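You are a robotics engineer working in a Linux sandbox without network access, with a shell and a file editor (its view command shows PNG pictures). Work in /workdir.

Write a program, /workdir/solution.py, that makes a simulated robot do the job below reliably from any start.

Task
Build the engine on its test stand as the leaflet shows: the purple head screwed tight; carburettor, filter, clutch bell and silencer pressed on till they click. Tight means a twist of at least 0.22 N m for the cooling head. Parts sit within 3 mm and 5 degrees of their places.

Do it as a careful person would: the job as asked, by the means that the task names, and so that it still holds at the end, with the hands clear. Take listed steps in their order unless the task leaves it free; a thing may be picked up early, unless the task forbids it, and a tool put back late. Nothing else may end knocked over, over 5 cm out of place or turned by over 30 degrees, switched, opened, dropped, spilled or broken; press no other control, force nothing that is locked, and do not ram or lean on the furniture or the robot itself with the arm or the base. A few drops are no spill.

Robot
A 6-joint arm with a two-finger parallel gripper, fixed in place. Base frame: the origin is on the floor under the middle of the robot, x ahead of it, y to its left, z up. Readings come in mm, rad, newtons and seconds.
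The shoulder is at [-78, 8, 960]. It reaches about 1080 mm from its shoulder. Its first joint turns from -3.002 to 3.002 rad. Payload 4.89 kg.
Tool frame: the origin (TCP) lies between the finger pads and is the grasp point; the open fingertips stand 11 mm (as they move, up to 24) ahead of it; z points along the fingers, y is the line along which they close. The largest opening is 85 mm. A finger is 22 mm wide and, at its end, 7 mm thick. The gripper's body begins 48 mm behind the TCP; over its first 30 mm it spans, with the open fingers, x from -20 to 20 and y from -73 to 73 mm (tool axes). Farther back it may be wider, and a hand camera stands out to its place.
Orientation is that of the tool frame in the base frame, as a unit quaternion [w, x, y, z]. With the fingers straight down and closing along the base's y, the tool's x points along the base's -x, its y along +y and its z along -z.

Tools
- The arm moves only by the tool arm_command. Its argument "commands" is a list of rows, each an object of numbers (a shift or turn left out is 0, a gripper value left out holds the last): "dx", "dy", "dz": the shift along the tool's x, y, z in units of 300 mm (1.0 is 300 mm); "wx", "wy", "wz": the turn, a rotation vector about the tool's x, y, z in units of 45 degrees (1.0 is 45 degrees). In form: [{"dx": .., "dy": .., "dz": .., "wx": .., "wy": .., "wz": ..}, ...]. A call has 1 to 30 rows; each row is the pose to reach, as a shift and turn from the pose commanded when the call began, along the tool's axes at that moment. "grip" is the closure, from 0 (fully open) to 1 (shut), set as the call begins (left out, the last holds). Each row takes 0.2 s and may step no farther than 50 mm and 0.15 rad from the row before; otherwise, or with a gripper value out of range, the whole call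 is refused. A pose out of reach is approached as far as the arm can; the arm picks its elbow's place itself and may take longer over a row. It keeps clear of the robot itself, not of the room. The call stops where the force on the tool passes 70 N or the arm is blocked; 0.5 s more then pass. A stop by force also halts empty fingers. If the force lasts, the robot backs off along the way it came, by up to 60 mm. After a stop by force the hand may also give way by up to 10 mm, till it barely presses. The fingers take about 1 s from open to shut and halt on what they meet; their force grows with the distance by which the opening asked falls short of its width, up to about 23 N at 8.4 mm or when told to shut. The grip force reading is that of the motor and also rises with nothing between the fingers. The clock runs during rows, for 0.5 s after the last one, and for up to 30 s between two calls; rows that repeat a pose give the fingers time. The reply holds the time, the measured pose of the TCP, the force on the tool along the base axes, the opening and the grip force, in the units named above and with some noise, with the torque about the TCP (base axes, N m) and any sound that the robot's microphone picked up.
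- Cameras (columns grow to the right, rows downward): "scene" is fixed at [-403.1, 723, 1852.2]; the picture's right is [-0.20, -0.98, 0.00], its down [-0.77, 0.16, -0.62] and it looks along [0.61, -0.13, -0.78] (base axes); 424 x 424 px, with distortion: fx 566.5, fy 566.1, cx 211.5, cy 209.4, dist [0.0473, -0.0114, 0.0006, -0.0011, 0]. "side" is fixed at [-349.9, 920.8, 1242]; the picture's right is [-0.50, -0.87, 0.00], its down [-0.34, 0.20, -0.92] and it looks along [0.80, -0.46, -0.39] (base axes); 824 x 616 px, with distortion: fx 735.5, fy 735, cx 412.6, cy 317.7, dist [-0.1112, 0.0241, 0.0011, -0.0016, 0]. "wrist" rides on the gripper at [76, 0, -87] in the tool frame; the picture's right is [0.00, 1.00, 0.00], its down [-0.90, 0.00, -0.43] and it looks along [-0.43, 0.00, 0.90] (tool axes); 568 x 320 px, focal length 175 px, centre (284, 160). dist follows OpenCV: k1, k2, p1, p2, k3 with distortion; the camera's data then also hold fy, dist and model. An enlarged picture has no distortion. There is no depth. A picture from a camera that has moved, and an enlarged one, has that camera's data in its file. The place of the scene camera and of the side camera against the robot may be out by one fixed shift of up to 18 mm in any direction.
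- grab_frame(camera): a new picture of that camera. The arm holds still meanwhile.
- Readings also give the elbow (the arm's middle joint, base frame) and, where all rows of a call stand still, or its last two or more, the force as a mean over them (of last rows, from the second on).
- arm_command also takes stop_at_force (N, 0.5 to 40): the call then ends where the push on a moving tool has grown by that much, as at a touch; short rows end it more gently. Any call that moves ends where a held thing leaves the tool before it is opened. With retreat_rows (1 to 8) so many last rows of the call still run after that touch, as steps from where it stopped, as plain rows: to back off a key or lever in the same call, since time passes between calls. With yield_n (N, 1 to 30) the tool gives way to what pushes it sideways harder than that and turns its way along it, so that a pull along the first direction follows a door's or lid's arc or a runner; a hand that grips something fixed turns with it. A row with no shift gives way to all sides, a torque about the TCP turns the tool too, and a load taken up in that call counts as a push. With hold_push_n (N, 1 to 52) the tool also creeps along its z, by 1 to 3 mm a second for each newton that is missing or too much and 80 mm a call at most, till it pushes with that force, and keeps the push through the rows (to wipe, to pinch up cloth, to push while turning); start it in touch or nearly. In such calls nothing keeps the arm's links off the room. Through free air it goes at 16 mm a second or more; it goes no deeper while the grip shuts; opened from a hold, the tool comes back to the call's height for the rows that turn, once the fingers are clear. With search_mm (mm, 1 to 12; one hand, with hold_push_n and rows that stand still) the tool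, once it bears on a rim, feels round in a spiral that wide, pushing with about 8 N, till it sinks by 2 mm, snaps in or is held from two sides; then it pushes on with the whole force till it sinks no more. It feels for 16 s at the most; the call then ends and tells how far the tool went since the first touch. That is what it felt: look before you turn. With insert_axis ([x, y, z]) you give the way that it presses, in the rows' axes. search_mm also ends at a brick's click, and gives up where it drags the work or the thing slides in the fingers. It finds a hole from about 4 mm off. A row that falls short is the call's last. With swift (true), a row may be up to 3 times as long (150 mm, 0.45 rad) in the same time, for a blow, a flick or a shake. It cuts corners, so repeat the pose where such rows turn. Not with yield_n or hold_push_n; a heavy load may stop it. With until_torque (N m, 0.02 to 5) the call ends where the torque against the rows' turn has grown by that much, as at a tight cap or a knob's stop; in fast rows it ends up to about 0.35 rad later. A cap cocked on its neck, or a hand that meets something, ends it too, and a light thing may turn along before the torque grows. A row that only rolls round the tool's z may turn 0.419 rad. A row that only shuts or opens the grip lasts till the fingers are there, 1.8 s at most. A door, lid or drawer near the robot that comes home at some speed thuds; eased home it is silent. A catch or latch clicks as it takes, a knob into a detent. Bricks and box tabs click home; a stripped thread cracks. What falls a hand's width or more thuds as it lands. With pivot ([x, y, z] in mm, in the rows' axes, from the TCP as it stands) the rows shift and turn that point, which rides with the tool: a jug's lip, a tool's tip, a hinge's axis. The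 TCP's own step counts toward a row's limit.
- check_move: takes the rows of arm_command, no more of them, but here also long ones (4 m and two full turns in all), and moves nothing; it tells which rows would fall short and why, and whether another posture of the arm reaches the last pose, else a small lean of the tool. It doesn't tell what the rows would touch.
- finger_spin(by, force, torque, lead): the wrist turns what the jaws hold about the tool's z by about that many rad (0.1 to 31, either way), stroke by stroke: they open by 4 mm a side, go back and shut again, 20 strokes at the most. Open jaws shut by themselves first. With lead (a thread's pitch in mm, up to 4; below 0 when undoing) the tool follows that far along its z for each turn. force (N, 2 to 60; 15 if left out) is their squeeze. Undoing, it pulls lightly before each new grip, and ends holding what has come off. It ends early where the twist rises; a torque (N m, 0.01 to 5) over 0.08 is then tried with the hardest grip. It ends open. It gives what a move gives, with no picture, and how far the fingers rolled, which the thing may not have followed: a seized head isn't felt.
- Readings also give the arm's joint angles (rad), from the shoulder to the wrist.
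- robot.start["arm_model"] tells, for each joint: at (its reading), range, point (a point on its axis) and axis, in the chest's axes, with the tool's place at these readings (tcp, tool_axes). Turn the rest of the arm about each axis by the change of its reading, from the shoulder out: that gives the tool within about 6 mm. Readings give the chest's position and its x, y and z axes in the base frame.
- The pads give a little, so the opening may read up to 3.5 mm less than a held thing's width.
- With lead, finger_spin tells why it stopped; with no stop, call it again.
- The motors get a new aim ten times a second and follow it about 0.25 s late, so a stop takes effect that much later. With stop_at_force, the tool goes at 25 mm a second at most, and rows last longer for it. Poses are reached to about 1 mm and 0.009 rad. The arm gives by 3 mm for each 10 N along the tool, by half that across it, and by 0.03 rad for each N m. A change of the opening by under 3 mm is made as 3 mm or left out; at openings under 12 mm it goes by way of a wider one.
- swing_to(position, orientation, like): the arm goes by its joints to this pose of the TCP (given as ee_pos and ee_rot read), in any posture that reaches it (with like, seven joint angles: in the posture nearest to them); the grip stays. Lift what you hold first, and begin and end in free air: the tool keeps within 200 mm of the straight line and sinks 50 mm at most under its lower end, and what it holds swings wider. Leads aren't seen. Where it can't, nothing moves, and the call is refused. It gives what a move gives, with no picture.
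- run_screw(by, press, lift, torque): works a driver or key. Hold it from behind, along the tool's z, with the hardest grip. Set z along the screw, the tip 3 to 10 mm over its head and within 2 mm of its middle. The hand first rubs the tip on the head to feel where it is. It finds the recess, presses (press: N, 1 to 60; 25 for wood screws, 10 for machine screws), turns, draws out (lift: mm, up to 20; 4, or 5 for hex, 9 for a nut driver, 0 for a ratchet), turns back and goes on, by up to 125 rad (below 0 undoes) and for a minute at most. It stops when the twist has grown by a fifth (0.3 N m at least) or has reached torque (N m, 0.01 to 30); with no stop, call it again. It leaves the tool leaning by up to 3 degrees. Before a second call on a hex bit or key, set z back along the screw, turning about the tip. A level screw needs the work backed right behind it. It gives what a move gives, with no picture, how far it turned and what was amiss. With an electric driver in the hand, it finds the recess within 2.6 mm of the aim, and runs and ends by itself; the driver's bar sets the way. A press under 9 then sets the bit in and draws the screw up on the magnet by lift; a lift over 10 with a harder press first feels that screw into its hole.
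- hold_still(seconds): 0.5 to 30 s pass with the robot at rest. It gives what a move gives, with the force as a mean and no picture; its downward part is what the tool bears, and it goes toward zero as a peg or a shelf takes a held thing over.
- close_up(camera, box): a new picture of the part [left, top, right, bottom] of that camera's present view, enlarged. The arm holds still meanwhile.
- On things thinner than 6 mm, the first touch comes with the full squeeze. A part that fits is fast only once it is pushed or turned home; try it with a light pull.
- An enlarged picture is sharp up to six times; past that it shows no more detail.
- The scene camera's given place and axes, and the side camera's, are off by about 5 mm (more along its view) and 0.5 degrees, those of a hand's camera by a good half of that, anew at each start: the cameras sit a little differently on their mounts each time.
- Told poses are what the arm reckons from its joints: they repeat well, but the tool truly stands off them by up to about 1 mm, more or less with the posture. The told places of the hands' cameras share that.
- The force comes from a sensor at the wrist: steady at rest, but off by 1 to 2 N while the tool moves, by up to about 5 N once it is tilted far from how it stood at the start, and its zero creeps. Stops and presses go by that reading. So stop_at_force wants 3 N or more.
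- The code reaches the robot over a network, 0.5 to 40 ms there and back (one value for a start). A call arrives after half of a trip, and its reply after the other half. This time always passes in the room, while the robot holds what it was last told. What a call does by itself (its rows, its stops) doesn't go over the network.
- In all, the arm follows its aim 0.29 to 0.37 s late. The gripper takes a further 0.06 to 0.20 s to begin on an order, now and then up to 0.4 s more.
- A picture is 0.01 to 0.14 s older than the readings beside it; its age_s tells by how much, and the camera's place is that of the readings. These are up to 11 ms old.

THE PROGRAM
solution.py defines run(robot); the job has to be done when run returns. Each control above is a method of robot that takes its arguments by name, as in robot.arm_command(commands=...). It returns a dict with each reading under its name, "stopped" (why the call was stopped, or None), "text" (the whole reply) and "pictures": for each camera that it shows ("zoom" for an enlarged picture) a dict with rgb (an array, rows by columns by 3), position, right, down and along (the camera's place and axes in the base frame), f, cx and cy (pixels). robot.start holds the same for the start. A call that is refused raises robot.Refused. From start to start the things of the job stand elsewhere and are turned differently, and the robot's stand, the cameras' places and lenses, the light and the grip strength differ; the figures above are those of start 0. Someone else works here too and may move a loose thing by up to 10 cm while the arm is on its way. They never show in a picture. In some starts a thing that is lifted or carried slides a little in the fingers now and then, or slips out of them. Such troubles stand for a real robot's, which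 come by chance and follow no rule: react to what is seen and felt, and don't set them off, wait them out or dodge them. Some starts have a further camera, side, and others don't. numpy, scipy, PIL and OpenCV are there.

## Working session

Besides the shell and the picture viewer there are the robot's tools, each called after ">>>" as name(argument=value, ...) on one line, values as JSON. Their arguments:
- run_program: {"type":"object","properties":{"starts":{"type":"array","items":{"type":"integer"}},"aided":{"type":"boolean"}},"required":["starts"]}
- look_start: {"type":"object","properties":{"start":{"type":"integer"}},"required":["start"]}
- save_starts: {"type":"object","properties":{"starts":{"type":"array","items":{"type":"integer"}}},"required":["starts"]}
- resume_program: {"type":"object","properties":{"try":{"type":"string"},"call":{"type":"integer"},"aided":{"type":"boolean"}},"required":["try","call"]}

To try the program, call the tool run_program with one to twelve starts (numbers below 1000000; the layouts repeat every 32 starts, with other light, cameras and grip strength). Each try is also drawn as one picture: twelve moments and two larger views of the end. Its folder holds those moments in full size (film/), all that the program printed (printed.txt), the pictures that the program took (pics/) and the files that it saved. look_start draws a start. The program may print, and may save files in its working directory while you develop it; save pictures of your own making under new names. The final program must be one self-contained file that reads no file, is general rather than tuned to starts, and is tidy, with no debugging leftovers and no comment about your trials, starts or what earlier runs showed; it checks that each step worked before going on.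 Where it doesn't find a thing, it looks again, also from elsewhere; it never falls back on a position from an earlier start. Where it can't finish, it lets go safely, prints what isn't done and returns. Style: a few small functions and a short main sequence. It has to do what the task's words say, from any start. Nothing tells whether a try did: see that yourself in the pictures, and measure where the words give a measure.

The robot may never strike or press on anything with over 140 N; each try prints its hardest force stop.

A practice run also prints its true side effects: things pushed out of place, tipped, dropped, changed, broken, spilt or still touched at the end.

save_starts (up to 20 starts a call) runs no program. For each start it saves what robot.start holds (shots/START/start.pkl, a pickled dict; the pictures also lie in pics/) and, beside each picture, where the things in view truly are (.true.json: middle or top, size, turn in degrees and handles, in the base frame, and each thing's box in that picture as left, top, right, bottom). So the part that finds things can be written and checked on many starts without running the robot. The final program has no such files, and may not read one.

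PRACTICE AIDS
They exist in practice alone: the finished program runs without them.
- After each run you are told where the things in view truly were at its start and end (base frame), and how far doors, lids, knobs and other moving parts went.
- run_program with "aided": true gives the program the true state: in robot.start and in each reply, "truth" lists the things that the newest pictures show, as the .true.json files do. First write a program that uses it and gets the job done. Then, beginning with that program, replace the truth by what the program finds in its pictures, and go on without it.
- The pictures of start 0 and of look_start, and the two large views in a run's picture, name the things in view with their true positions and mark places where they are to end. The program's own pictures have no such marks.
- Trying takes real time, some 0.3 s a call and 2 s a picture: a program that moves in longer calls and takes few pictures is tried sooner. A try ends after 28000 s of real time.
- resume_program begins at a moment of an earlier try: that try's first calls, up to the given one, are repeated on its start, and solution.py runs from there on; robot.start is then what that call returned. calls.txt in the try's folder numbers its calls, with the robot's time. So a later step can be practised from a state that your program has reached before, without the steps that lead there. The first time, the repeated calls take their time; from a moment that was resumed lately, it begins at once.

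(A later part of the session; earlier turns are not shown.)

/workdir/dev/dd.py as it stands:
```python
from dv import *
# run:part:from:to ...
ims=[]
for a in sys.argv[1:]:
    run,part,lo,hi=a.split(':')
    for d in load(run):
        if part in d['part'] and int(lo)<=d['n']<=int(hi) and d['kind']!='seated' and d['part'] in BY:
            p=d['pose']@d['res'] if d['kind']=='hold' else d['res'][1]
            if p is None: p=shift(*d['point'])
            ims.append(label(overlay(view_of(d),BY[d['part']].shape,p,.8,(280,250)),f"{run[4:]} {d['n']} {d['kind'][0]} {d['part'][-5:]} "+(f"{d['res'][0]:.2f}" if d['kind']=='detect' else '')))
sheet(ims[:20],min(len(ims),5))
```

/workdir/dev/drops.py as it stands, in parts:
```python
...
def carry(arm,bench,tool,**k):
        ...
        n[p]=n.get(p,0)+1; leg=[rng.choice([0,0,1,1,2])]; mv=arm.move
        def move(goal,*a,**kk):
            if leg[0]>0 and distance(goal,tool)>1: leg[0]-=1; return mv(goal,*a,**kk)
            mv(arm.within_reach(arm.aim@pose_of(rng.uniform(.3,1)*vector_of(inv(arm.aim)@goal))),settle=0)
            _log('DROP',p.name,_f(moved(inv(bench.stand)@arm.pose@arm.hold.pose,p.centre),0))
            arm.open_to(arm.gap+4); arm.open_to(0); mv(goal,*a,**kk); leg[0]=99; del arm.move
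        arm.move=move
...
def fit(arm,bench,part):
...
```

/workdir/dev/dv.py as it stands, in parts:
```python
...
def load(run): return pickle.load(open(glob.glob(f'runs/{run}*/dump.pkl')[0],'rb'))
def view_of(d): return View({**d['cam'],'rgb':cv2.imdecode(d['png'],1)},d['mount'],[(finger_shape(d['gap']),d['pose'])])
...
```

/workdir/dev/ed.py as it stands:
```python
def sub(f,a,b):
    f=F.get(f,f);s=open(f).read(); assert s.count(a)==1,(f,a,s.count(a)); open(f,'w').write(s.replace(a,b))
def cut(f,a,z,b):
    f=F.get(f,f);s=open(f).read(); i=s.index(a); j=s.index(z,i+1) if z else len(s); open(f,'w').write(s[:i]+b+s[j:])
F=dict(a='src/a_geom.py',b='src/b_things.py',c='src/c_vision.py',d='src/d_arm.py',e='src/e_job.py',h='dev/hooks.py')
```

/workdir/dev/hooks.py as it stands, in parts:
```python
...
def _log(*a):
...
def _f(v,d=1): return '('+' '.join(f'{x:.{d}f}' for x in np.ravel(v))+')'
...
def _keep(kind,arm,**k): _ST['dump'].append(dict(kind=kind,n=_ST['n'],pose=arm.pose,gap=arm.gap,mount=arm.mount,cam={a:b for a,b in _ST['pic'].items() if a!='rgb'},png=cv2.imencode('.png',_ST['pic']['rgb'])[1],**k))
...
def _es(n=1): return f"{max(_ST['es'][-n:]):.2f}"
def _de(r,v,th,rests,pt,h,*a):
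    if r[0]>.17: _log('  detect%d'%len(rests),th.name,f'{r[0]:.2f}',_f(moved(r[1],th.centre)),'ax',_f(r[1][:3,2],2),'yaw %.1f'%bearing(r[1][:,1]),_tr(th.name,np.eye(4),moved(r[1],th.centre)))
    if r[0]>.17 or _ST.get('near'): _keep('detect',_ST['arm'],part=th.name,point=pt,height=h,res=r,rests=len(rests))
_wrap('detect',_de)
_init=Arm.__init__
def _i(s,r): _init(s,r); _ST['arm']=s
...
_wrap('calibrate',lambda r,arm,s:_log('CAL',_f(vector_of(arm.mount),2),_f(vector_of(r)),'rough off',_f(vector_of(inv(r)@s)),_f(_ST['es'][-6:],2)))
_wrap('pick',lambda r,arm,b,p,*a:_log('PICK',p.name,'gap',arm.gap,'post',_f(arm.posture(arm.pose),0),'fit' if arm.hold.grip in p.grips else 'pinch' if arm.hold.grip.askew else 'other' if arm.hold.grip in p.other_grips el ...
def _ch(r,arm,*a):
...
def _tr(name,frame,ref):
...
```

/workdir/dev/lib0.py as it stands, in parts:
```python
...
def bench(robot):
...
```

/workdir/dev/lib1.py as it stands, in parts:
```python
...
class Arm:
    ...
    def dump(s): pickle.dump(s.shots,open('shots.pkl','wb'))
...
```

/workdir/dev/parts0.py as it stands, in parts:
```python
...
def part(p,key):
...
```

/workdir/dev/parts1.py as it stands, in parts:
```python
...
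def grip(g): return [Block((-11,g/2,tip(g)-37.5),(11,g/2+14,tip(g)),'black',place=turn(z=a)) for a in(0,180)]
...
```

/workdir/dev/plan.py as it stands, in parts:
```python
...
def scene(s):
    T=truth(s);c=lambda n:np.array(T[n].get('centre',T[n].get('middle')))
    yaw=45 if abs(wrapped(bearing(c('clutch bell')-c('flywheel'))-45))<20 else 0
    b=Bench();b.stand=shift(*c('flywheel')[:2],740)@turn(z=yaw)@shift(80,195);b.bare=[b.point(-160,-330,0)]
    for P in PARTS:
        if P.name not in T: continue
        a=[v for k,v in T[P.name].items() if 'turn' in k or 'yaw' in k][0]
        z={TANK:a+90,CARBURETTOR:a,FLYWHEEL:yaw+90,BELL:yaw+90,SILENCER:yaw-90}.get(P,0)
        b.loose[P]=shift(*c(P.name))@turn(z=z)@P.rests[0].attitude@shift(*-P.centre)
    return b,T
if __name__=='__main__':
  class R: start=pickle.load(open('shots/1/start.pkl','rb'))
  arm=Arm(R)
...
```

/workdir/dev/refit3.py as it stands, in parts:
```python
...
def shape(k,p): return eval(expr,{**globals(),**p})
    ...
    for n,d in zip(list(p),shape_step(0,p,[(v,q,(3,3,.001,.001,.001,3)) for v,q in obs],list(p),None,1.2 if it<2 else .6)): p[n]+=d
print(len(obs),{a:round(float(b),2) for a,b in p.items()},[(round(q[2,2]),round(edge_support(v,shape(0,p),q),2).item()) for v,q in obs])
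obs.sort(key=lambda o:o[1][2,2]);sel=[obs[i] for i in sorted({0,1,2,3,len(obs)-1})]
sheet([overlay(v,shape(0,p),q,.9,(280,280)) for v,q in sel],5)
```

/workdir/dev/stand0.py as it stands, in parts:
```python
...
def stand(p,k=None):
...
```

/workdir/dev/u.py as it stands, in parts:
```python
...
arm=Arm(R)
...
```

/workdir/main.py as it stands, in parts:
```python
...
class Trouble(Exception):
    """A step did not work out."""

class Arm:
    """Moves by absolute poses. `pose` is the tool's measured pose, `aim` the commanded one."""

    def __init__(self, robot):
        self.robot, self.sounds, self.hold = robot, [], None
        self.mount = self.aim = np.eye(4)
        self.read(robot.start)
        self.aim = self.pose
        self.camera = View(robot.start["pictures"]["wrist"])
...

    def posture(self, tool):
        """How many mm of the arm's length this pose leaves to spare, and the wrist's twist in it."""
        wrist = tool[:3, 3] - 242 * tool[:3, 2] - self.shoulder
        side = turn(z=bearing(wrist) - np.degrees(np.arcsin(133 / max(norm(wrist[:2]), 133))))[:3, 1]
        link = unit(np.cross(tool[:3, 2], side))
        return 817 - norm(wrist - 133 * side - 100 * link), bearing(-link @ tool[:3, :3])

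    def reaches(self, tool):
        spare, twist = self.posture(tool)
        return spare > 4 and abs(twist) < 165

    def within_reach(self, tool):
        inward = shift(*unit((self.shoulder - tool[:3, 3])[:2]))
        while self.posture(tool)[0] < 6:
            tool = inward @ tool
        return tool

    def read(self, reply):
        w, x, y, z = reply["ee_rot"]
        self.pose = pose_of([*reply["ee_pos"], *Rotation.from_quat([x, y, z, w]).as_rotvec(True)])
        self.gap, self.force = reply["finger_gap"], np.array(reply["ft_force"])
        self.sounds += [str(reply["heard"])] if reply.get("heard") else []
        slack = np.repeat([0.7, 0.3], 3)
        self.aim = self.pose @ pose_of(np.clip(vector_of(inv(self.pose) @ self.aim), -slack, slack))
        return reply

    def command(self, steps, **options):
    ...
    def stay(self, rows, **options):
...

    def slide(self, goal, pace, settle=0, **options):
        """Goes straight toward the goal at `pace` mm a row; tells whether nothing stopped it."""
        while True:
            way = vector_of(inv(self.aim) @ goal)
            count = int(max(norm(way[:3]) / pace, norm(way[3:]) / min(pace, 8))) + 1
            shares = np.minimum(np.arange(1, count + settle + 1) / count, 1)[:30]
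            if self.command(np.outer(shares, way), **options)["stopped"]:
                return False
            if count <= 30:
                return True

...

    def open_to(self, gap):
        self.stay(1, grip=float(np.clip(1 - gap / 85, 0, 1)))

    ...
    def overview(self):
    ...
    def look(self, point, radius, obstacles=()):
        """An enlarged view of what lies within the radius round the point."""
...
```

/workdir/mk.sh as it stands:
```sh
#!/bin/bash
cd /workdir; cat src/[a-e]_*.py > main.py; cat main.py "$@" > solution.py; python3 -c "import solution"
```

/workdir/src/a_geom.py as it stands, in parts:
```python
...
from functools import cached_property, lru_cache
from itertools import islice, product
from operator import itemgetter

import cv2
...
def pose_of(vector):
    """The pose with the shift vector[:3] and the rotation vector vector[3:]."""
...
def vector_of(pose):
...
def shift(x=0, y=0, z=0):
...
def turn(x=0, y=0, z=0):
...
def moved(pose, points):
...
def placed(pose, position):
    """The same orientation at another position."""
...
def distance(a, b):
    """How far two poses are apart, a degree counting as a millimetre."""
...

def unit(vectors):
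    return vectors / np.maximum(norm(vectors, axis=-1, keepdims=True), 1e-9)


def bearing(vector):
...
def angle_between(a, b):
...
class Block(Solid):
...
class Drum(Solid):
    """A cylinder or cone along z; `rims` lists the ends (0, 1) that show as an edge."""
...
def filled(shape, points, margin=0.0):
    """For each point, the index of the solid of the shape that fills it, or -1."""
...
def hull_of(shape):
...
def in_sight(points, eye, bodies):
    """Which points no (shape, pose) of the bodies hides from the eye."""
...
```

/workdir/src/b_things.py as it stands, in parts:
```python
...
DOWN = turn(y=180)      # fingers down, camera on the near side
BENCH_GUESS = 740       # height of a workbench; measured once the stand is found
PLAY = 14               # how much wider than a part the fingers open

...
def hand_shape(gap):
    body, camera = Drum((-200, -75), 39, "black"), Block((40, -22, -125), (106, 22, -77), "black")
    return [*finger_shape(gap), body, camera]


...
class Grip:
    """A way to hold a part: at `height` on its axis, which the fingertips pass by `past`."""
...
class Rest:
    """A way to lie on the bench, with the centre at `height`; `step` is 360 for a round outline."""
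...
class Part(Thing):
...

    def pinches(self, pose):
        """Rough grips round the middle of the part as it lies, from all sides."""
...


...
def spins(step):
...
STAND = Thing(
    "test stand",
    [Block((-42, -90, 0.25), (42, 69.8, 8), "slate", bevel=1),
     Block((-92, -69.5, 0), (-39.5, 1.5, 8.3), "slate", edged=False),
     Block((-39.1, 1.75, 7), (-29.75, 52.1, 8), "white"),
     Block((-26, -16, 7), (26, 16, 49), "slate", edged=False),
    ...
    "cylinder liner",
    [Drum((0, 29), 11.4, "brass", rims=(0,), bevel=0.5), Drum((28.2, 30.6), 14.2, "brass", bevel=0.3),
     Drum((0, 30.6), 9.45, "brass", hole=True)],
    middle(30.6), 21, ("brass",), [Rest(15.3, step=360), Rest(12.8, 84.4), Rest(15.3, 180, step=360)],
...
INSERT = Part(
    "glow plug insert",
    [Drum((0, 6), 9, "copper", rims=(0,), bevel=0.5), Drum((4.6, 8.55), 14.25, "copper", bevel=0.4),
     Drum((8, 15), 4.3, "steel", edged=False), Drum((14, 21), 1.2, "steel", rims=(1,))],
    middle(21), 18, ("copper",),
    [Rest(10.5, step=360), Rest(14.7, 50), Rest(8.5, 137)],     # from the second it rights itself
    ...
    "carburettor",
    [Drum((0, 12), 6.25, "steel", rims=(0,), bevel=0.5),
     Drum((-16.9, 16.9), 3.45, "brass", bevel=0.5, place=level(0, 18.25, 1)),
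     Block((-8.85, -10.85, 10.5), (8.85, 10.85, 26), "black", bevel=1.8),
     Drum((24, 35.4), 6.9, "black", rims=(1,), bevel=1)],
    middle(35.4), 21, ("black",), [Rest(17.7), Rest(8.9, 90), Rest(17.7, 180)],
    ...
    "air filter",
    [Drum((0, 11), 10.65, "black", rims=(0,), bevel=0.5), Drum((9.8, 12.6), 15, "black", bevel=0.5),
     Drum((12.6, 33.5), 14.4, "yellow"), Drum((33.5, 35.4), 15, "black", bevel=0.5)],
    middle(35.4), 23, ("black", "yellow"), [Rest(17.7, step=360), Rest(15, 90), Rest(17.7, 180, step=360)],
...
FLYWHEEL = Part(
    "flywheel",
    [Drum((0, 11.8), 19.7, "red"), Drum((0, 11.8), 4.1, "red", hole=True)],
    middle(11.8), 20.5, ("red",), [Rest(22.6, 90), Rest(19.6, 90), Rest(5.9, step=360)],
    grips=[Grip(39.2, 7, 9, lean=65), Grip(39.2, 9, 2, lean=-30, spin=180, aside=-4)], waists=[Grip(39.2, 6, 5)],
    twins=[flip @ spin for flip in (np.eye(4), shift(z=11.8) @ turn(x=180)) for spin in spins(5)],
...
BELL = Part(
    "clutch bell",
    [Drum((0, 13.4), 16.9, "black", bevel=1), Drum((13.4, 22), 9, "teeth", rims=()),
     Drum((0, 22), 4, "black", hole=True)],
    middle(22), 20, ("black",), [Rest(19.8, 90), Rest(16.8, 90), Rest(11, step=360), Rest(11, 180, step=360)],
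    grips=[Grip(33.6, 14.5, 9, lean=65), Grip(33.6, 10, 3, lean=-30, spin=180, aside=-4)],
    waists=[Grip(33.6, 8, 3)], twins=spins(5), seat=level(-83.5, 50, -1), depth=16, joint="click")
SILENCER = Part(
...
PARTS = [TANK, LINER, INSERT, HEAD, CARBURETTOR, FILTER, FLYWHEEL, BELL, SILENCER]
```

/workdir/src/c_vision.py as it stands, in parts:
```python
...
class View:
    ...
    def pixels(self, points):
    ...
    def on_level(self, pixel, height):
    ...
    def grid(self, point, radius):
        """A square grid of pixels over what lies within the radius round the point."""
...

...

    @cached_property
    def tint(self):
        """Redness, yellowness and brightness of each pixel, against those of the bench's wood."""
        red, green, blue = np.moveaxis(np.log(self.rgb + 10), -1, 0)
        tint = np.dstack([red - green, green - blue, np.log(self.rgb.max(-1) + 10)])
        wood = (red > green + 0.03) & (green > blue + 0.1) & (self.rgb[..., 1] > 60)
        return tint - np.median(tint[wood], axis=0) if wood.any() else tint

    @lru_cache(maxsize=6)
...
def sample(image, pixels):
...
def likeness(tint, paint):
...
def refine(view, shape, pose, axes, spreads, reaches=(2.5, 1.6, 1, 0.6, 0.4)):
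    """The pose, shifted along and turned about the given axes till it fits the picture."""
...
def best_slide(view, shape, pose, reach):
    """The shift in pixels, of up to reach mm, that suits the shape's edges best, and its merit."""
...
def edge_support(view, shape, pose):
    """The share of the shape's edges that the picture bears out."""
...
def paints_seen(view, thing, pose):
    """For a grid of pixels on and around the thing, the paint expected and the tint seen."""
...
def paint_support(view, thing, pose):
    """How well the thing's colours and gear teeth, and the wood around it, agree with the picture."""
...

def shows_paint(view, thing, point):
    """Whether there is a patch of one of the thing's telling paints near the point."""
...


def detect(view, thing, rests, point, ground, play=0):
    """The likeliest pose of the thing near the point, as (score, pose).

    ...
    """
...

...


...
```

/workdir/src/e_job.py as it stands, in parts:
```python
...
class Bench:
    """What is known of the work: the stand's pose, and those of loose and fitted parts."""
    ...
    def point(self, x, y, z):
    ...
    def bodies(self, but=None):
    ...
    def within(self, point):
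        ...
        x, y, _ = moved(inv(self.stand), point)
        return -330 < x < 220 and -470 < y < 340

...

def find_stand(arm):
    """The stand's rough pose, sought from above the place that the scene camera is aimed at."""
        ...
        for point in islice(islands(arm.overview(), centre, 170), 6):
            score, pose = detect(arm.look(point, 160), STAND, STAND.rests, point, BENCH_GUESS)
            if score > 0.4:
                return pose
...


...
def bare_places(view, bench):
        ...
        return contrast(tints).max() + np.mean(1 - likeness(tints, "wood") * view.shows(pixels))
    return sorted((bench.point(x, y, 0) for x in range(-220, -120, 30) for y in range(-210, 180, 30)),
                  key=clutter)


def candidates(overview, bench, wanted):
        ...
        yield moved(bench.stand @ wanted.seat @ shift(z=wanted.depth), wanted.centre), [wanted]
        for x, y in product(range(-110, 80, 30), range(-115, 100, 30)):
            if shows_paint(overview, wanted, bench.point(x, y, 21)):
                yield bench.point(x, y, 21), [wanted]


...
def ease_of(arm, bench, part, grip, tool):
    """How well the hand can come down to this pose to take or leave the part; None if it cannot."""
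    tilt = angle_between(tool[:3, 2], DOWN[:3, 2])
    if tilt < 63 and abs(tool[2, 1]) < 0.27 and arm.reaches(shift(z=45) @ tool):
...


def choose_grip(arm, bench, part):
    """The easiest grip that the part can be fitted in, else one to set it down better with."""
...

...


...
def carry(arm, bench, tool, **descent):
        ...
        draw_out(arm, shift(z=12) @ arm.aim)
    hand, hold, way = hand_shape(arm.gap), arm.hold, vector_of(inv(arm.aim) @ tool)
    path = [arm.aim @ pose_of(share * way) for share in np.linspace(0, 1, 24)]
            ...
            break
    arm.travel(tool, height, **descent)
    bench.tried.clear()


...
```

View /workdir/v/m.png

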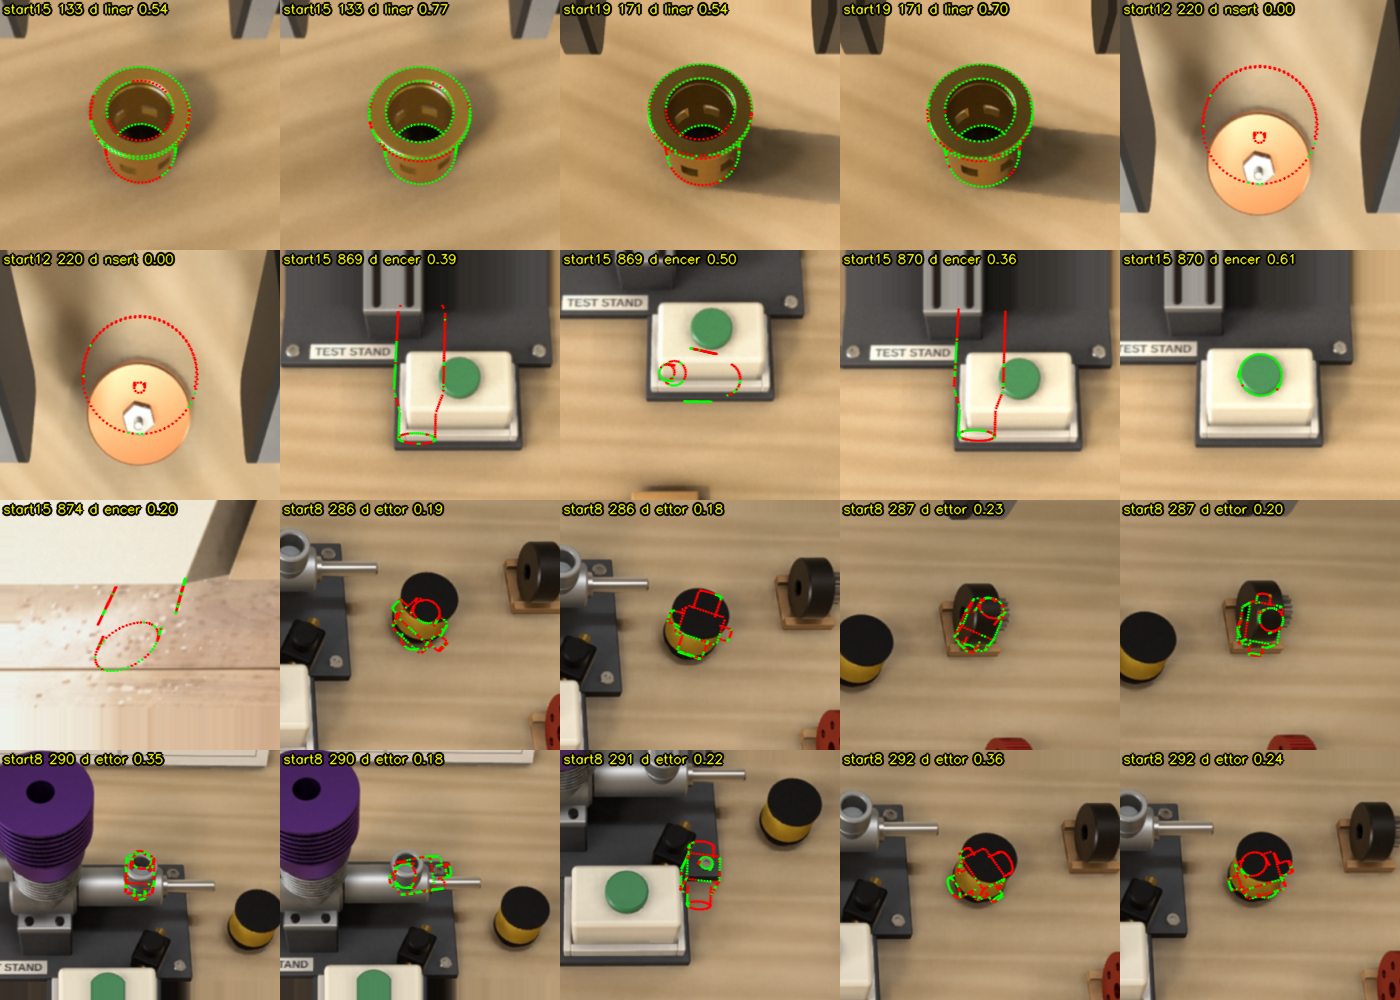

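```bash
cd /workdir && export OMP_NUM_THREADS=1; sed -i 's/round(edge_support(v,shape(0,p),q),2).item()) for v,q in obs\])/int(100*edge_support(v,shape(0,p),q))) for v,q in obs][:0],{t:np.round(np.percentile([edge_support(v,shape(0,p),q) for v,q in obs if round(q[2,2])==t],[0,50]),2).tolist() for t in {round(q[2,2]) for _,q in obs}})/; s/^obs.sort.*/obs.sort(key=lambda o:o[1][2,2]);sel=[obs[min(i,len(obs)-1)] for i in (0,1,3,5,99)]/; s/,5)$/,5,f"v\/r_{name}.png")/; s/\.9,(280,280)/.9,(260,220)/' dev/refit3.py
(python3 dev/refit3.py liner 'dict(r=11.4,h1=28.2,R=14.3,H=30.8,ri=9.45)' '[Drum((0,29),r,"brass",rims=(0,),bevel=.5),Drum((h1,H),R,"brass",bevel=.3),Drum((0,H),ri,"brass",hole=True)]' 013 014
python3 dev/refit3.py insert 'dict(r=9,h1=4.6,R=14.3,h2=8.55,rp=1.2,H=21)' '[Drum((0,6),r,"copper",rims=(0,),bevel=.5),Drum((h1,h2),R,"copper",bevel=.4),Drum((8,15),4.3,"steel",edged=False),Drum((14,H),rp,"steel",rims=(1,))]' 013 014
python3 dev/refit3.py filter 'dict(r=10.65,h1=9.8,R=15,h2=12.6,ry=14.4,h3=33.5,H=35.4)' '[Drum((0,11),r,"black",rims=(0,),bevel=.5),Drum((h1,h2),R,"black",bevel=.5),Drum((h2,h3),ry,"yellow"),Drum((h3,H),R,"black",bevel=.5)]' 013 014) &
python3 dev/refit3.py bell 'dict(R=16.9,h=13.4,H=22,ri=4)' '[Drum((0,h),R,"black",bevel=1),Drum((h,H),9,"teeth",rims=()),Drum((0,H),ri,"black",hole=True)]' 013 014
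python3 dev/refit3.py flyw 'dict(R=19.7,H=11.8,ri=4.1)' '[Drum((0,H),R,"red"),Drum((0,H),ri,"red",hole=True)]' 013 014
python3 dev/refit3.py carb 'dict(r=6.25,ky=16.9,kr=3.45,kz=18.25,bx=8.85,by=10.85,h1=10.5,h2=26,rn=6.9,H=35.4)' '[Drum((0,12),r,"steel",rims=(0,),bevel=.5),Drum((-ky,ky),kr,"brass",bevel=.5,place=level(0,kz,1)),Block((-bx,-by,h1),(bx,by,h2),"black",bevel=1.8),Drum((24,H),rn,"black",rims=(1,),bevel=1)]' 013 014; wait
python3 dev/dd.py 014_start8:silencer:694:708; python3 - <<'EOF'
import cv2,numpy as np
ims=[cv2.imread(f'v/r_{n}.png') for n in 'liner insert filter bell flyw carb'.split()]+[cv2.imread('v/m.png')[:250,:1300]]
cv2.imwrite('v/m.png',np.vstack([np.pad(i,((0,0),(0,1300-i.shape[1]),(0,0))) for i in ims]))
EOF
```

```text
6 {'R': 16.97, 'h': 13.28, 'H': 21.89, 'ri': 4.08} [] {0: [0.96, 0.97]}
25 {'r': 11.58, 'h1': 27.89, 'R': 14.47, 'H': 30.49, 'ri': 9.57} [] {0: [0.67, 0.79], 1: [0.81, 0.84], -1: [0.85, 0.85]}
22 {'R': 19.87, 'H': 11.71, 'ri': 4.11} [] {0: [0.88, 0.9], 1: [0.47, 0.91]}
11 {'r': 6.0, 'ky': 17.01, 'kr': 3.43, 'kz': 18.19, 'bx': 8.96, 'by': 10.85, 'h1': 10.52, 'h2': 25.86, 'rn': 7.03, 'H': 35.25} [] {0: [0.66, 0.72], 1: [0.78, 0.83]}
18 {'r': 9.1, 'h1': 4.84, 'R': 14.22, 'h2': 8.57, 'rp': 1.18, 'H': 20.82} [] {1: [0.63, 0.78], -1: [0.55, 0.57]}
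11 {'r': 10.81, 'h1': 10.03, 'R': 15.07, 'h2': 12.56, 'ry': 14.5, 'h3': 33.43, 'H': 35.21} [] {0: [0.75, 0.75], 1: [0.65, 0.71], -1: [0.74, 0.76]}
```

View /workdir/v/m.png

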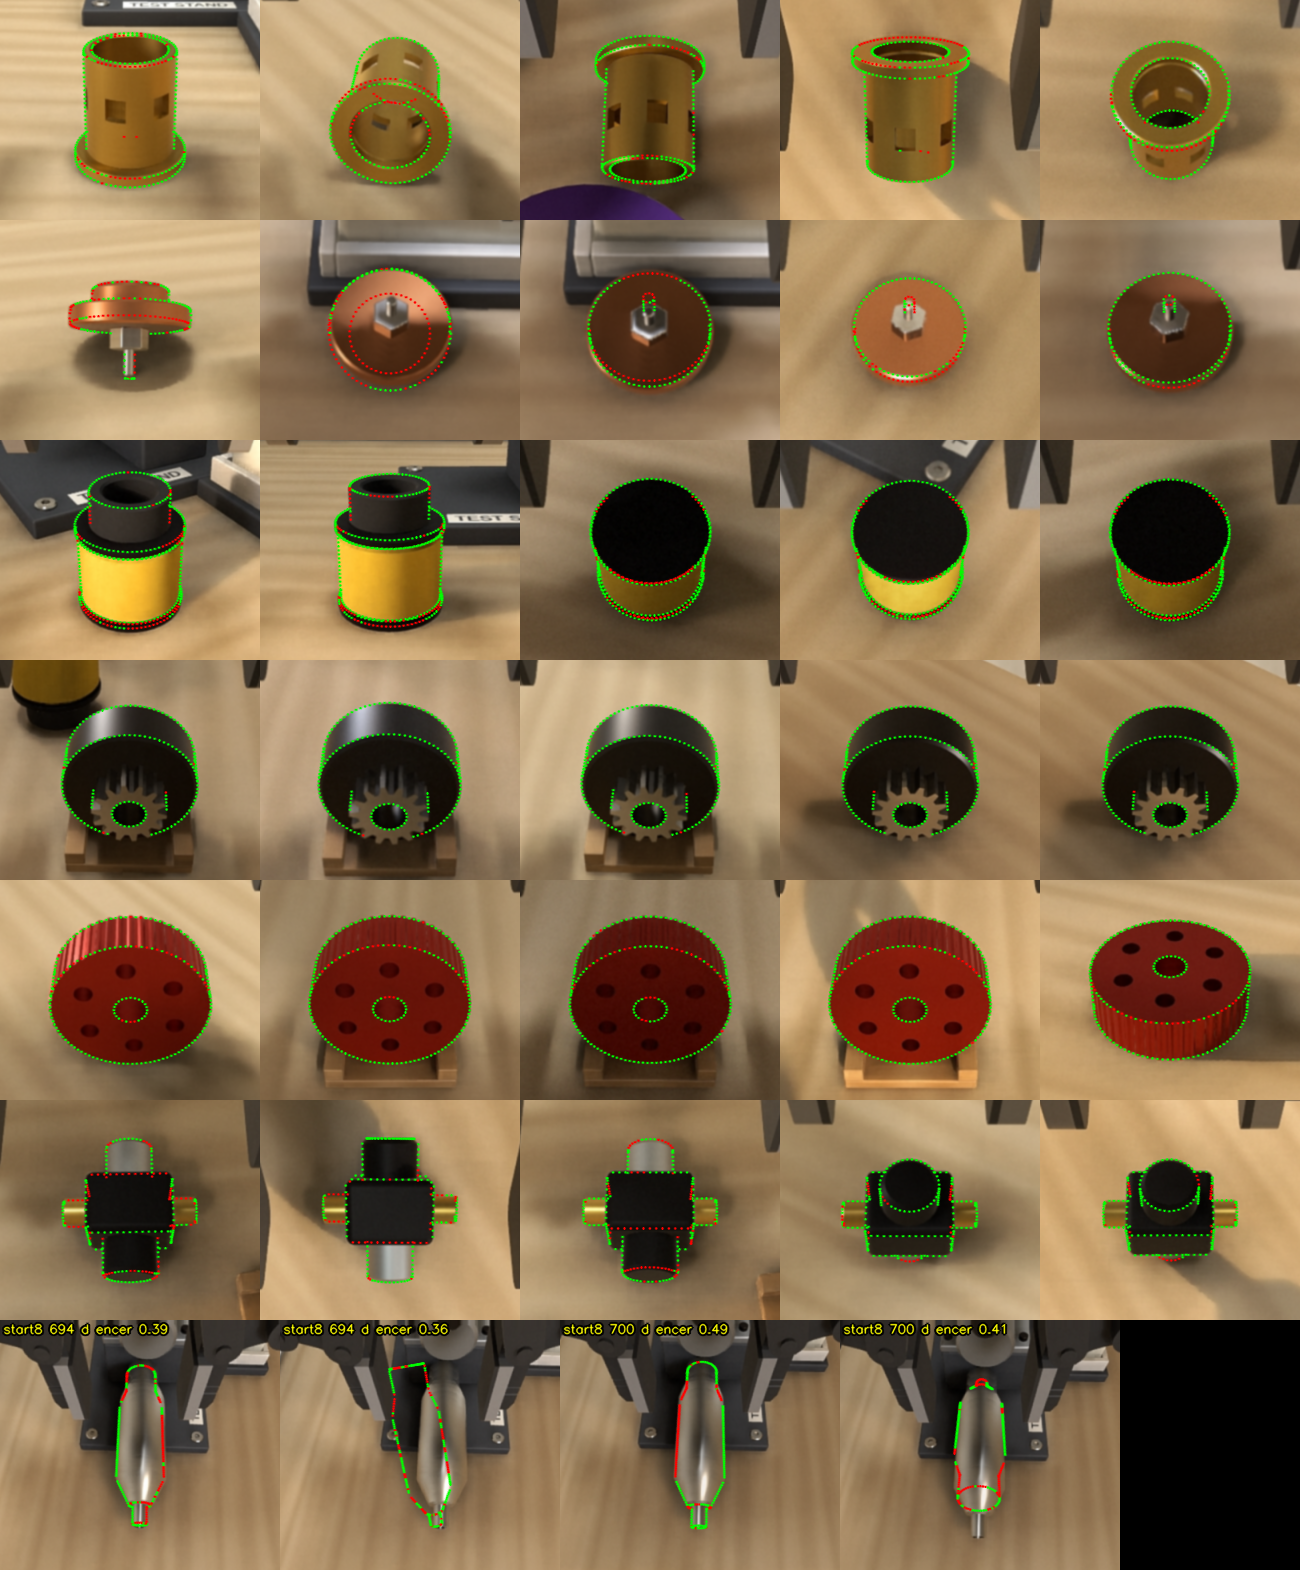

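```bash
cd /workdir && export OMP_NUM_THREADS=1 && python3 - <<'EOF'
exec(open('dev/ed.py').read())
sub('b','''[Drum((0, 29), 11.4, "brass", rims=(0,), bevel=0.5), Drum((28.2, 30.6), 14.2, "brass", bevel=0.3),
     Drum((0, 30.6), 9.45, "brass", hole=True)]''','''[Drum((0, 29), 11.55, "brass", rims=(0,), bevel=0.5), Drum((28, 30.6), 14.45, "brass", bevel=0.3),
     Drum((0, 30.6), 9.55, "brass", hole=True)]''')
sub('b','Drum((0, 6), 9, "copper", rims=(0,), bevel=0.5), Drum((4.6, 8.55), 14.25,','Drum((0, 6), 9.1, "copper", rims=(0,), bevel=0.5), Drum((4.7, 8.6), 14.35,')
sub('b','Drum((0, 11), 10.65, "black", rims=(0,), bevel=0.5), Drum((9.8, 12.6), 15,','Drum((0, 11), 10.8, "black", rims=(0,), bevel=0.5), Drum((10, 12.6), 15.05,')
sub('b','Drum((12.6, 33.5), 14.4, "yellow"), Drum((33.5, 35.4), 15,','Drum((12.6, 33.5), 14.5, "yellow"), Drum((33.5, 35.4), 15.05,')
sub('b','Drum((0, 11.8), 19.7, "red")','Drum((0, 11.8), 19.85, "red")')
sub('b','Drum((0, 13.4), 16.9, "black", bevel=1)','Drum((0, 13.4), 16.95, "black", bevel=1)')
sub('b','Drum((0, 12), 6.25, "steel"','Drum((0, 12), 6.05, "steel"')
sub('b','Drum((-16.9, 16.9)','Drum((-17, 17)')
sub('b','Block((-8.85, -10.85, 10.5), (8.85, 10.85, 26)','Block((-8.95, -10.9, 10.5), (8.95, 10.9, 26)')
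sub('b','Drum((24, 35.4), 6.9,','Drum((24, 35.4), 7,')
sub('b','Drum((-200, -75), 39, "black")','Drum((-200, -78), 44, "black")')
sub('b','grips=[Grip(39.2, 7, 9, lean=65), Grip(39.2, 9, 2, lean=-30, spin=180, aside=-4)], waists=[Grip(39.2, 6, 5)],','grips=[Grip(39.5, 7, 9, lean=65)], waists=[Grip(39.5, 8, 2.5, aside=aside) for aside in (-4, 4)],')
sub('b','''grips=[Grip(33.6, 14.5, 9, lean=65), Grip(33.6, 10, 3, lean=-30, spin=180, aside=-4)],
    waists=[Grip(33.6, 8, 3)], twins''','''grips=[Grip(33.6, 14.5, 9, lean=65)], waists=[Grip(33.6, 9, 3)],
    twins''')
# geometry
sub('a','''def unit(''','''def steps_between(start, end, pace):
    """Poses along the straight way from start to end, at most `pace` mm and 8 degrees apart."""
    way = vector_of(inv(start) @ end)
    count = int(max(norm(way[:3]) / pace, norm(way[3:]) / min(pace, 8))) + 1
    return [start @ pose_of(way * (i + 1) / count) for i in range(count)]


def unit(''')
# arm
cut('d','    def posture','    def read','''    def posture(self, tool):
        wrist = tool[:3, 3] - 242 * tool[:3, 2] - self.shoulder
        side = turn(z=bearing(wrist) - np.degrees(np.arcsin(133 / max(norm(wrist[:2]), 133))))[:3, 1]
        link = unit(np.cross(tool[:3, 2], side))
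        end = wrist - 133 * side - 100 * link
        return Posture(817 - norm(end), bearing(-link @ tool[:3, :3]), self.shoulder + end)

    def within_reach(self, tool):
        inward = shift(*unit((self.shoulder - tool[:3, 3])[:2]))
        while self.posture(tool).spare < 6:
            tool = inward @ tool
        return tool

    def route(self, goal, height):
        """Poses from above the hand to above the goal, turning the way that the wrist allows."""
        start, end = (placed(pose, [*pose[:2, 3], max(height, pose[2, 3])]) for pose in (self.aim, goal))
        twists = [self.posture(pose).twist for pose in (start, end)]
        tipping = unit(np.cross(start[:3, 2], end[:3, 2])) * angle_between(start[:3, 2], end[:3, 2])
        poses = []
        for share in np.linspace(0, 1, int((distance(start, end) + np.ptp(twists)) / 35) + 2):
            pose = placed(turn(*share * tipping) @ start, (start + share * (end - start))[:3, 3])
            untwist = turn(z=self.posture(pose).twist - np.interp(share, (0, 1), twists))
            poses.append(self.within_reach(pose @ untwist))
        return poses

''')
sub('d','''class Arm:''','''class Posture(NamedTuple):
    spare: float            # of the arm's length
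    twist: float            # of the wrist's last joint
    forearm: np.ndarray     # where it ends


class Arm:''')
cut('d','    def slide','    def open_to','''    def follow(self, poses, **options):
        """Goes through the poses, one to a row; tells whether nothing stopped it."""
        for i in range(0, len(poses), 22):
            if self.command([vector_of(inv(self.aim) @ pose) for pose in poses[i:i + 22]], **options)["stopped"]:
                return False
        return True

    def slide(self, goal, pace, **options):
        return self.follow(steps_between(self.aim, goal, pace), **options)

    def move(self, *stops, pace=40, settle=2, **options):
        """A move through free air, which has to arrive."""
        poses = [pose for leg in pairwise([self.aim, *stops]) for pose in steps_between(*leg, pace)]
        self.follow(poses + settle * poses[-1:], **options)
        if distance(self.pose, stops[-1]) > 6:
            raise Trouble("the hand did not get where it was sent")

    def travel(self, goal, height, **descent):
        """Up to the height, across, and down."""
        above, *across = self.route(goal, height)
        self.move(above, settle=0)
        self.move(*across, settle=0)
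        self.move(goal, **descent)

''')
sub('a','from itertools import islice, product\nfrom operator import itemgetter\n','from itertools import islice, pairwise, product\nfrom operator import itemgetter\nfrom typing import NamedTuple\n')
# vision
cut('c','def shows_paint',None,'''def paint_share(view, thing, point):
    """How much of the picture near the point is in one of the thing's telling paints."""
    tints = sample(view.tint, view.grid(point, 0.7 * thing.radius))
    return max(np.mean(likeness(tints, paint) > 0.45) for paint in thing.telling)


def rough_poses(view, thing, rests, point, ground):
    """The poses near the point, in rests on the height `ground`, that suit the picture best."""
    def resting(pixel):
        centre = view.on_level(pixel, ground + rest.height)
        return shift(*centre) @ spin @ rest.attitude @ shift(*-thing.centre)

    start, trials = view.pixels(point), []
    for rest in rests if paint_share(view, thing, point) > 0.04 else ():
        for spin in spins(rest.step):
            slide, merit = best_slide(view, thing.shape, resting(start), 0.8 * thing.radius)
            trials.append((merit, resting(start + slide)))
    return [pose for _, pose in sorted(trials, key=first, reverse=True)[:min(3 + 3 * len(rests), 12)]]


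def fits(view, thing, poses, play=0):
    """(score, pose) for each rough pose once it is refined; height and tilt may give by `play`."""
    reaches = np.repeat([0.12, 0.08, 0.05, 0.03, 0.02], 2 if play else 1) * thing.radius
    for pose in poses:
        centre = shift(*moved(pose, thing.centre))
        pose = refine(view, thing.shape, pose, centre, (5, 5, play, play, play, 10), reaches)
        yield edge_support(view, thing.shape, pose) * paint_support(view, thing, pose), pose


''')
sub('b','''    def pinches(''','''    @cached_property
    def odd_rests(self):
        """All attitudes, for a part that has come to lie on or against something."""
        rolls = (0, 45, 90, 135) if len(self.twins) == 2 else (0,)
        return [Rest(0, tilt, roll, int(22 / np.sin(np.radians(tilt))))
                for tilt in range(2, 180, 22) for roll in rolls]

    def pinches(''')
sub('b','''PLAY = 14 ''','''WALL = -500             # the stand's y at which the bench ends against the wall
PLAY = 14 ''')
cut('e','    def detect(','def find_stand','''    def admits(self, part, pose):
        """Whether the part could lie there without passing through other things."""
        points = moved(pose, (hull_of(part.shape) + part.centre) / 2)
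        return points[:, 2].min() > self.height and all(
            filled(body, moved(inv(at), points), 2).max() < 0 for body, at in self.bodies(part))

    def detect(self, view, part, point):
        """The likeliest (score, pose) of the part near the point."""
        def best(poses, play=0):
            found = [fit for fit in fits(view, part, poses, play) if self.admits(part, fit[1])]
            return max(found, key=first, default=(0, shift(*point - part.centre)))

        rests = part.rests if part in self.upset else part.rests[:1]
        score, pose = best(rough_poses(view, part, rests, point, self.height))
        if part in self.upset and score < 0.6:
            odd_score, odd = best([pose, *rough_poses(view, part, part.odd_rests, point, point[2])], play=15)
            ends = part.centre + [[0, 0, -25], [0, 0, 25]]
            if 0.88 * odd_score > score and norm(moved(odd - pose, ends), axis=1).max() > 4.5:
                return 0.88 * odd_score, odd
        return score, pose


''')
sub('e','''            score, pose = detect(arm.look(point, 160), STAND, STAND.rests, point, BENCH_GUESS)
''','''            view = arm.look(point, 160)
            found = fits(view, STAND, rough_poses(view, STAND, STAND.rests, point, BENCH_GUESS))
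            score, pose = max(found, key=first, default=(0, None))
''')
sub('e','''        for x, y in product(range(-110, 80, 30), range(-115, 100, 30)):
            if shows_paint(overview, wanted, bench.point(x, y, 21)):
                yield bench.point(x, y, 21), [wanted]
''','''        points = np.array([bench.point(x, y, 21) for x in range(-110, 70, 20) for y in range(-115, 100, 20)])
        points = points[in_sight(points, overview.pose[:3, 3], bench.bodies())]
        shares = [(paint_share(overview, wanted, point), point) for point in points]
        yield from ((point, [wanted]) for share, point in sorted(shares, key=first)[:-11:-1] if share > 0.04)
''')
sub('e','for y in range(-210, 180, 30)','for y in range(-130, 210, 30)')
sub('e','-470 < y < 340','WALL < y < 340')
cut('e','    tilt = angle_between(tool','def choose_grip','''    tilt, roll = angle_between(tool[:3, 2], DOWN[:3, 2]), np.degrees(abs(tool[2, 1]))
    if tilt > 63 or roll > 15.5:
        return None
    spare, twist, forearm = arm.posture(shift(z=45) @ tool)
    if spare < 4 or abs(twist) > 165 or moved(inv(bench.stand), forearm)[1] < WALL + 95:
        return None
    room = bench.room(hand_shape(grip.width + PLAY), [shift(z=z) @ tool for z in (0, 20, 45)], part)
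    return room + min(spare, 30) / 15 - tilt / 10 - roll / 4 - abs(twist) / 45 if room else None


''')
cut('e','    hand, hold, way = ','    arm.travel(tool, height, **descent)','''    hand, hold = hand_shape(arm.gap), arm.hold
    for height in bench.height + np.arange(110, 230, 15):
        poses = np.array([pose for leg in pairwise(arm.route(tool, height)) for pose in steps_between(*leg, 12)])
        if height >= tool[2, 3] and min(bench.room(hand, poses), bench.room(hold.part.shape, poses @ hold.pose)) >= 8:
            break
''')
# dev hooks
cut('h','def _de(','_init=Arm','''_bd=Bench.detect
def _de(b,v,th,pt):
    r=_bd(b,v,th,pt); up=th in b.upset
    if r[0]>.2: _log('  detect%d'%(1+up),th.name,f'{r[0]:.2f}',_f(moved(inv(b.stand)@r[1],th.centre)),'ax',_f(r[1][:3,2],2),'yaw %.1f'%bearing(r[1][:,1]),_tr(th.name,np.eye(4),moved(r[1],th.centre)))
    if r[0]>.2 or up or _ST.get('near'): _keep('detect',_ST['arm'],part=th.name,point=pt,res=r,rests=1+up,near=_ST.get('near'),stand=b.stand,fitted=[q.name for q in b.fitted],loose={q.name:w for q,w in b.loose.items()},true=_ST.get('truth',{}).get(th.name))
    return r
Bench.detect=_de
''')
sub('h','_f(arm.posture(arm.pose),0)','_f(arm.posture(arm.pose)[:2],0)')
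s=open('dev/drops.py').read()
s=s.replace('''        def move(goal,*a,**kk):
            if leg[0]>0 and distance(goal,tool)>1: leg[0]-=1; return mv(goal,*a,**kk)
            mv(arm.within_reach(arm.aim@pose_of(rng.uniform(.3,1)*vector_of(inv(arm.aim)@goal))),settle=0)
''','''        def move(goal,*a,**kk):
            if leg[0]>0: leg[0]-=1; return mv(goal,*a,**kk)
            if a: mv(goal,*a[:rng.integers(len(a))],settle=0)
            else: mv(arm.within_reach(arm.aim@pose_of(rng.uniform(.3,1)*vector_of(inv(arm.aim)@goal))),settle=0)
''').replace("arm.open_to(0); mv(goal,*a,**kk); leg[0]=99; del arm.move","arm.stay(2); arm.open_to(0); leg[0]=99; mv((goal,*a)[-1])")
open('dev/drops.py','w').write(s)
EOF
./mk.sh dev/hooks.py; cat > dev/u2.py <<'EOF'
from dv import *
rows=[]
for f in sorted(glob.glob('runs/01[234]*/dump.pkl')):
    for d in pickle.load(open(f,'rb')):
        if d['kind']=='detect' and 'insert' in d['part'] and d['rests']<6 and (d['res'][0]>.3 or d['n']==220):
            v=view_of(d);p=d['res'][1]
            if p is None: p=shift(624.5,241.9,740)
            pa,t,sh=paints_seen(v,INSERT,p);rows.append([*np.median(t[pa=='copper'],0),d['res'][0]])
rows=np.array(rows);print(rows[np.argsort(rows[:,2])][np.r_[0:3,-8:0]].round(2),np.median(rows,0))
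EOF
python3 dev/u2.py & timeout 550 python3 dev/plan.py | grep -v leaflet | grep -E "FAIL|room[14] | -[23][0-9][0-9]\.\] w" | cut -c1-330; wait
```

```text
[[ 0.29  0.21 -0.77  0.65]
 [ 0.35  0.33 -0.63  0.54]
 [ 0.31  0.26 -0.6   0.68]
 [ 0.24  0.2   0.09  0.49]
 [ 0.22  0.19  0.09  0.45]
 [ 0.25  0.2   0.09  0.49]
 [ 0.27  0.19  0.1   0.58]
 [ 0.24  0.2   0.1   0.46]
 [ 0.23  0.17  0.1   0.65]
 [ 0.27  0.24  0.14  0.49]
 [ 0.1   0.12  0.16  0.  ]] [ 0.31452829  0.21232434 -0.29711196  0.57994703]Traceback (most recent call last):
  File "/workdir/dev/plan.py", line 30, in <module>
    if g not in P.grips or room<8 or abs(tool[2,1])>.01 or abs(arm.posture(tool)[1])>125: out.append(f"{P.name[-5:]}{at} w{g.width} l{g.lean} p{np.round(arm.posture(tool))} r{np.degrees(tool[2,1]):.0f} room{room} {time.time()-t:.0f}s")
                                                                                                                                                ~~~~~~~~^^^^^^^^^^^^^^^^^^^
    return _wrapfunc(a, 'round', decimals=decimals, out=out)
    return _wrapit(obj, method, *args, **kwds)
    conv = _array_converter(obj)
ValueError: setting an array element with a sequence. The requested array has an inhomogeneous shape after 1 dimensions. The detected shape was (3,) + inhomogeneous part.
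```

```bash
cd /workdir && export OMP_NUM_THREADS=1 && sed -i 's/np.round(arm.posture(tool))/np.round(arm.posture(tool)[:2])/; s/b.point(-160,-330,0)/b.point(-190,-100,0)/' dev/plan.py; (timeout 550 python3 dev/feas.py 0 3 free > /tmp/f1.txt 2>&1 &) ; timeout 550 python3 dev/plan.py | grep -v leaflet | tr '|' '\n' | grep -E "FAIL|room[14] | -[23][0-9][0-9]\.\] w" | cut -c1-130; sleep 100; cat /tmp/f1.txt | tr '\n' ';'
```

```text
  bell[  15. -200.] w33.6 l-90 p[ 66. -83.] r-0 room12 3s 
  tank[  50. -295.] w56 l-5 p[24. 46.] r0 room12 0s 
 ettor[-107. -322.] w33.8 l-5 p[247.  17.] r0 room12 1s 
  bell[  15. -200.] w33.6 l65 p[150. 112.] r-10 room12 0s
  bell[  15. -200.] w33.6 l-90 p[ 66. -83.] r-0 room12 1s 
  bell[  15. -200.] w33.6 l-90 p[116. -83.] r-0 room12 2s
  bell[  15. -200.] w33.6 l65 p[150. 112.] r-10 room12 0s
 ilter[  -5. -334.] w29.3 l-5 p[ 83. -23.] r0 room12 2s
  bell[  15. -200.] w33.6 l65 p[150. 112.] r-10 room12 0s
uel tank 0 F1 F0 F0 0s;uel tank 90 oF0 oF0 oF0 2s;uel tank 90 oF0 oF0 oF0 2s;uel tank 180 ooF0 ooF0 ooF0 8s;er liner 0 F0 F0 F0 1s;er liner 84.4 oF0 oF0 oF0 8s;er liner 180 ooF0 ooF0 ooF0 24s;g insert 0 F0 F0 F0 1s;g insert 50 oF0 F0 oF0 7s;g insert 137 oF0 oF0 oF0 11s;ing head 0 F0 F0 F0 1s;ing head 90 oF0 oF0 oF0 7s;ing head 180 ooF0 ooF0 ooF0 27s;burettor 0 F0 F0 F0 0s;burettor 90 oF0 oF0 oF0 5s;burettor 180 ooF0 ooF0 ooF0 10s;r filter 0 F0 F0 F0 0s;r filter 90 oF0 oF0 oF0 2s;r filter 180 ooF0 ooF0 ooF0 10s;flywheel 90 F0 F0 F0 0s;flywheel 90 F0 F0 F0 0s;flywheel 0 oF0 oF0 oF0 64s;tch bell 90 F0 F0 F0 0s;tch bell 90 F0 F0 F0 0s;
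```

```bash
cd /workdir && export OMP_NUM_THREADS=1; cat > dev/u.py <<'EOF'
from plan import *
class R: start=pickle.load(open('shots/1/start.pkl','rb'))
arm=Arm(R)
b,T=scene(1);b.loose={}
for P in PARTS:
    b.fitted=PARTS[:PARTS.index(P)]
    for g in P.grips+([replace(P.grips[0],lean=l) for l in (75,80,90)] if P in(FLYWHEEL,BELL) else []):
        tool=b.stand@P.seat@g.pose
        print(P.name[-5:],g.lean,b.room(hand_shape(g.width+PLAY),[tool]),moved(inv(b.stand)@tool,np.array([76,0,-87])).round(),end=' | ')
print()
for s in (1,16,19,4,13,0,5):
    b,T=scene(s)
    print(s,[round(min(moved(inv(b.stand),arm.posture(t).forearm)[1] for tw in BELL.twins if (t:=b.loose[BELL]@tw@replace(BELL.grips[0],lean=l).pose)[2,2]<0 and abs(t[2,1])<.01)) for l in (65,75,80)],end=' ')
EOF
python3 dev/u.py
```

```text
 tank 0 0 [ -67. -110.  140.] |  tank 0 12 [-143.  -34.  137.] | liner 0 4 [-76.   0. 208.] | nsert 0 4 [-76.   0. 212.] |  head 0 12 [-76.   0. 228.] | ettor 0 8 [   0. -130.  202.] | ettor 0 1 [ -32. -123.  202.] | ettor 0 1 [  32. -123.  202.] | ilter 0 12 [   0. -130.  216.] | wheel 65 8 [   0. -189.  109.] | wheel 75 8 [   0. -177.  127.] | wheel 80 4 [   0. -170.  136.] | wheel 90 1 [   0. -154.  150.] |  bell 65 1 [   0. -210.  110.] |  bell 75 1 [   0. -198.  128.] |  bell 80 1 [   0. -190.  136.] |  bell 90 4 [   0. -174.  151.] | encer 90 12 [  0. 149. 179.] | 
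1 [-416, -380, -362] 16 [-416, -380, -362] 19 [-414, -379, -360] 4 [-404, -368, -349] 13 [-406, -371, -353] 0 [-396, -361, -343] 5 [-396, -361, -343] 
```

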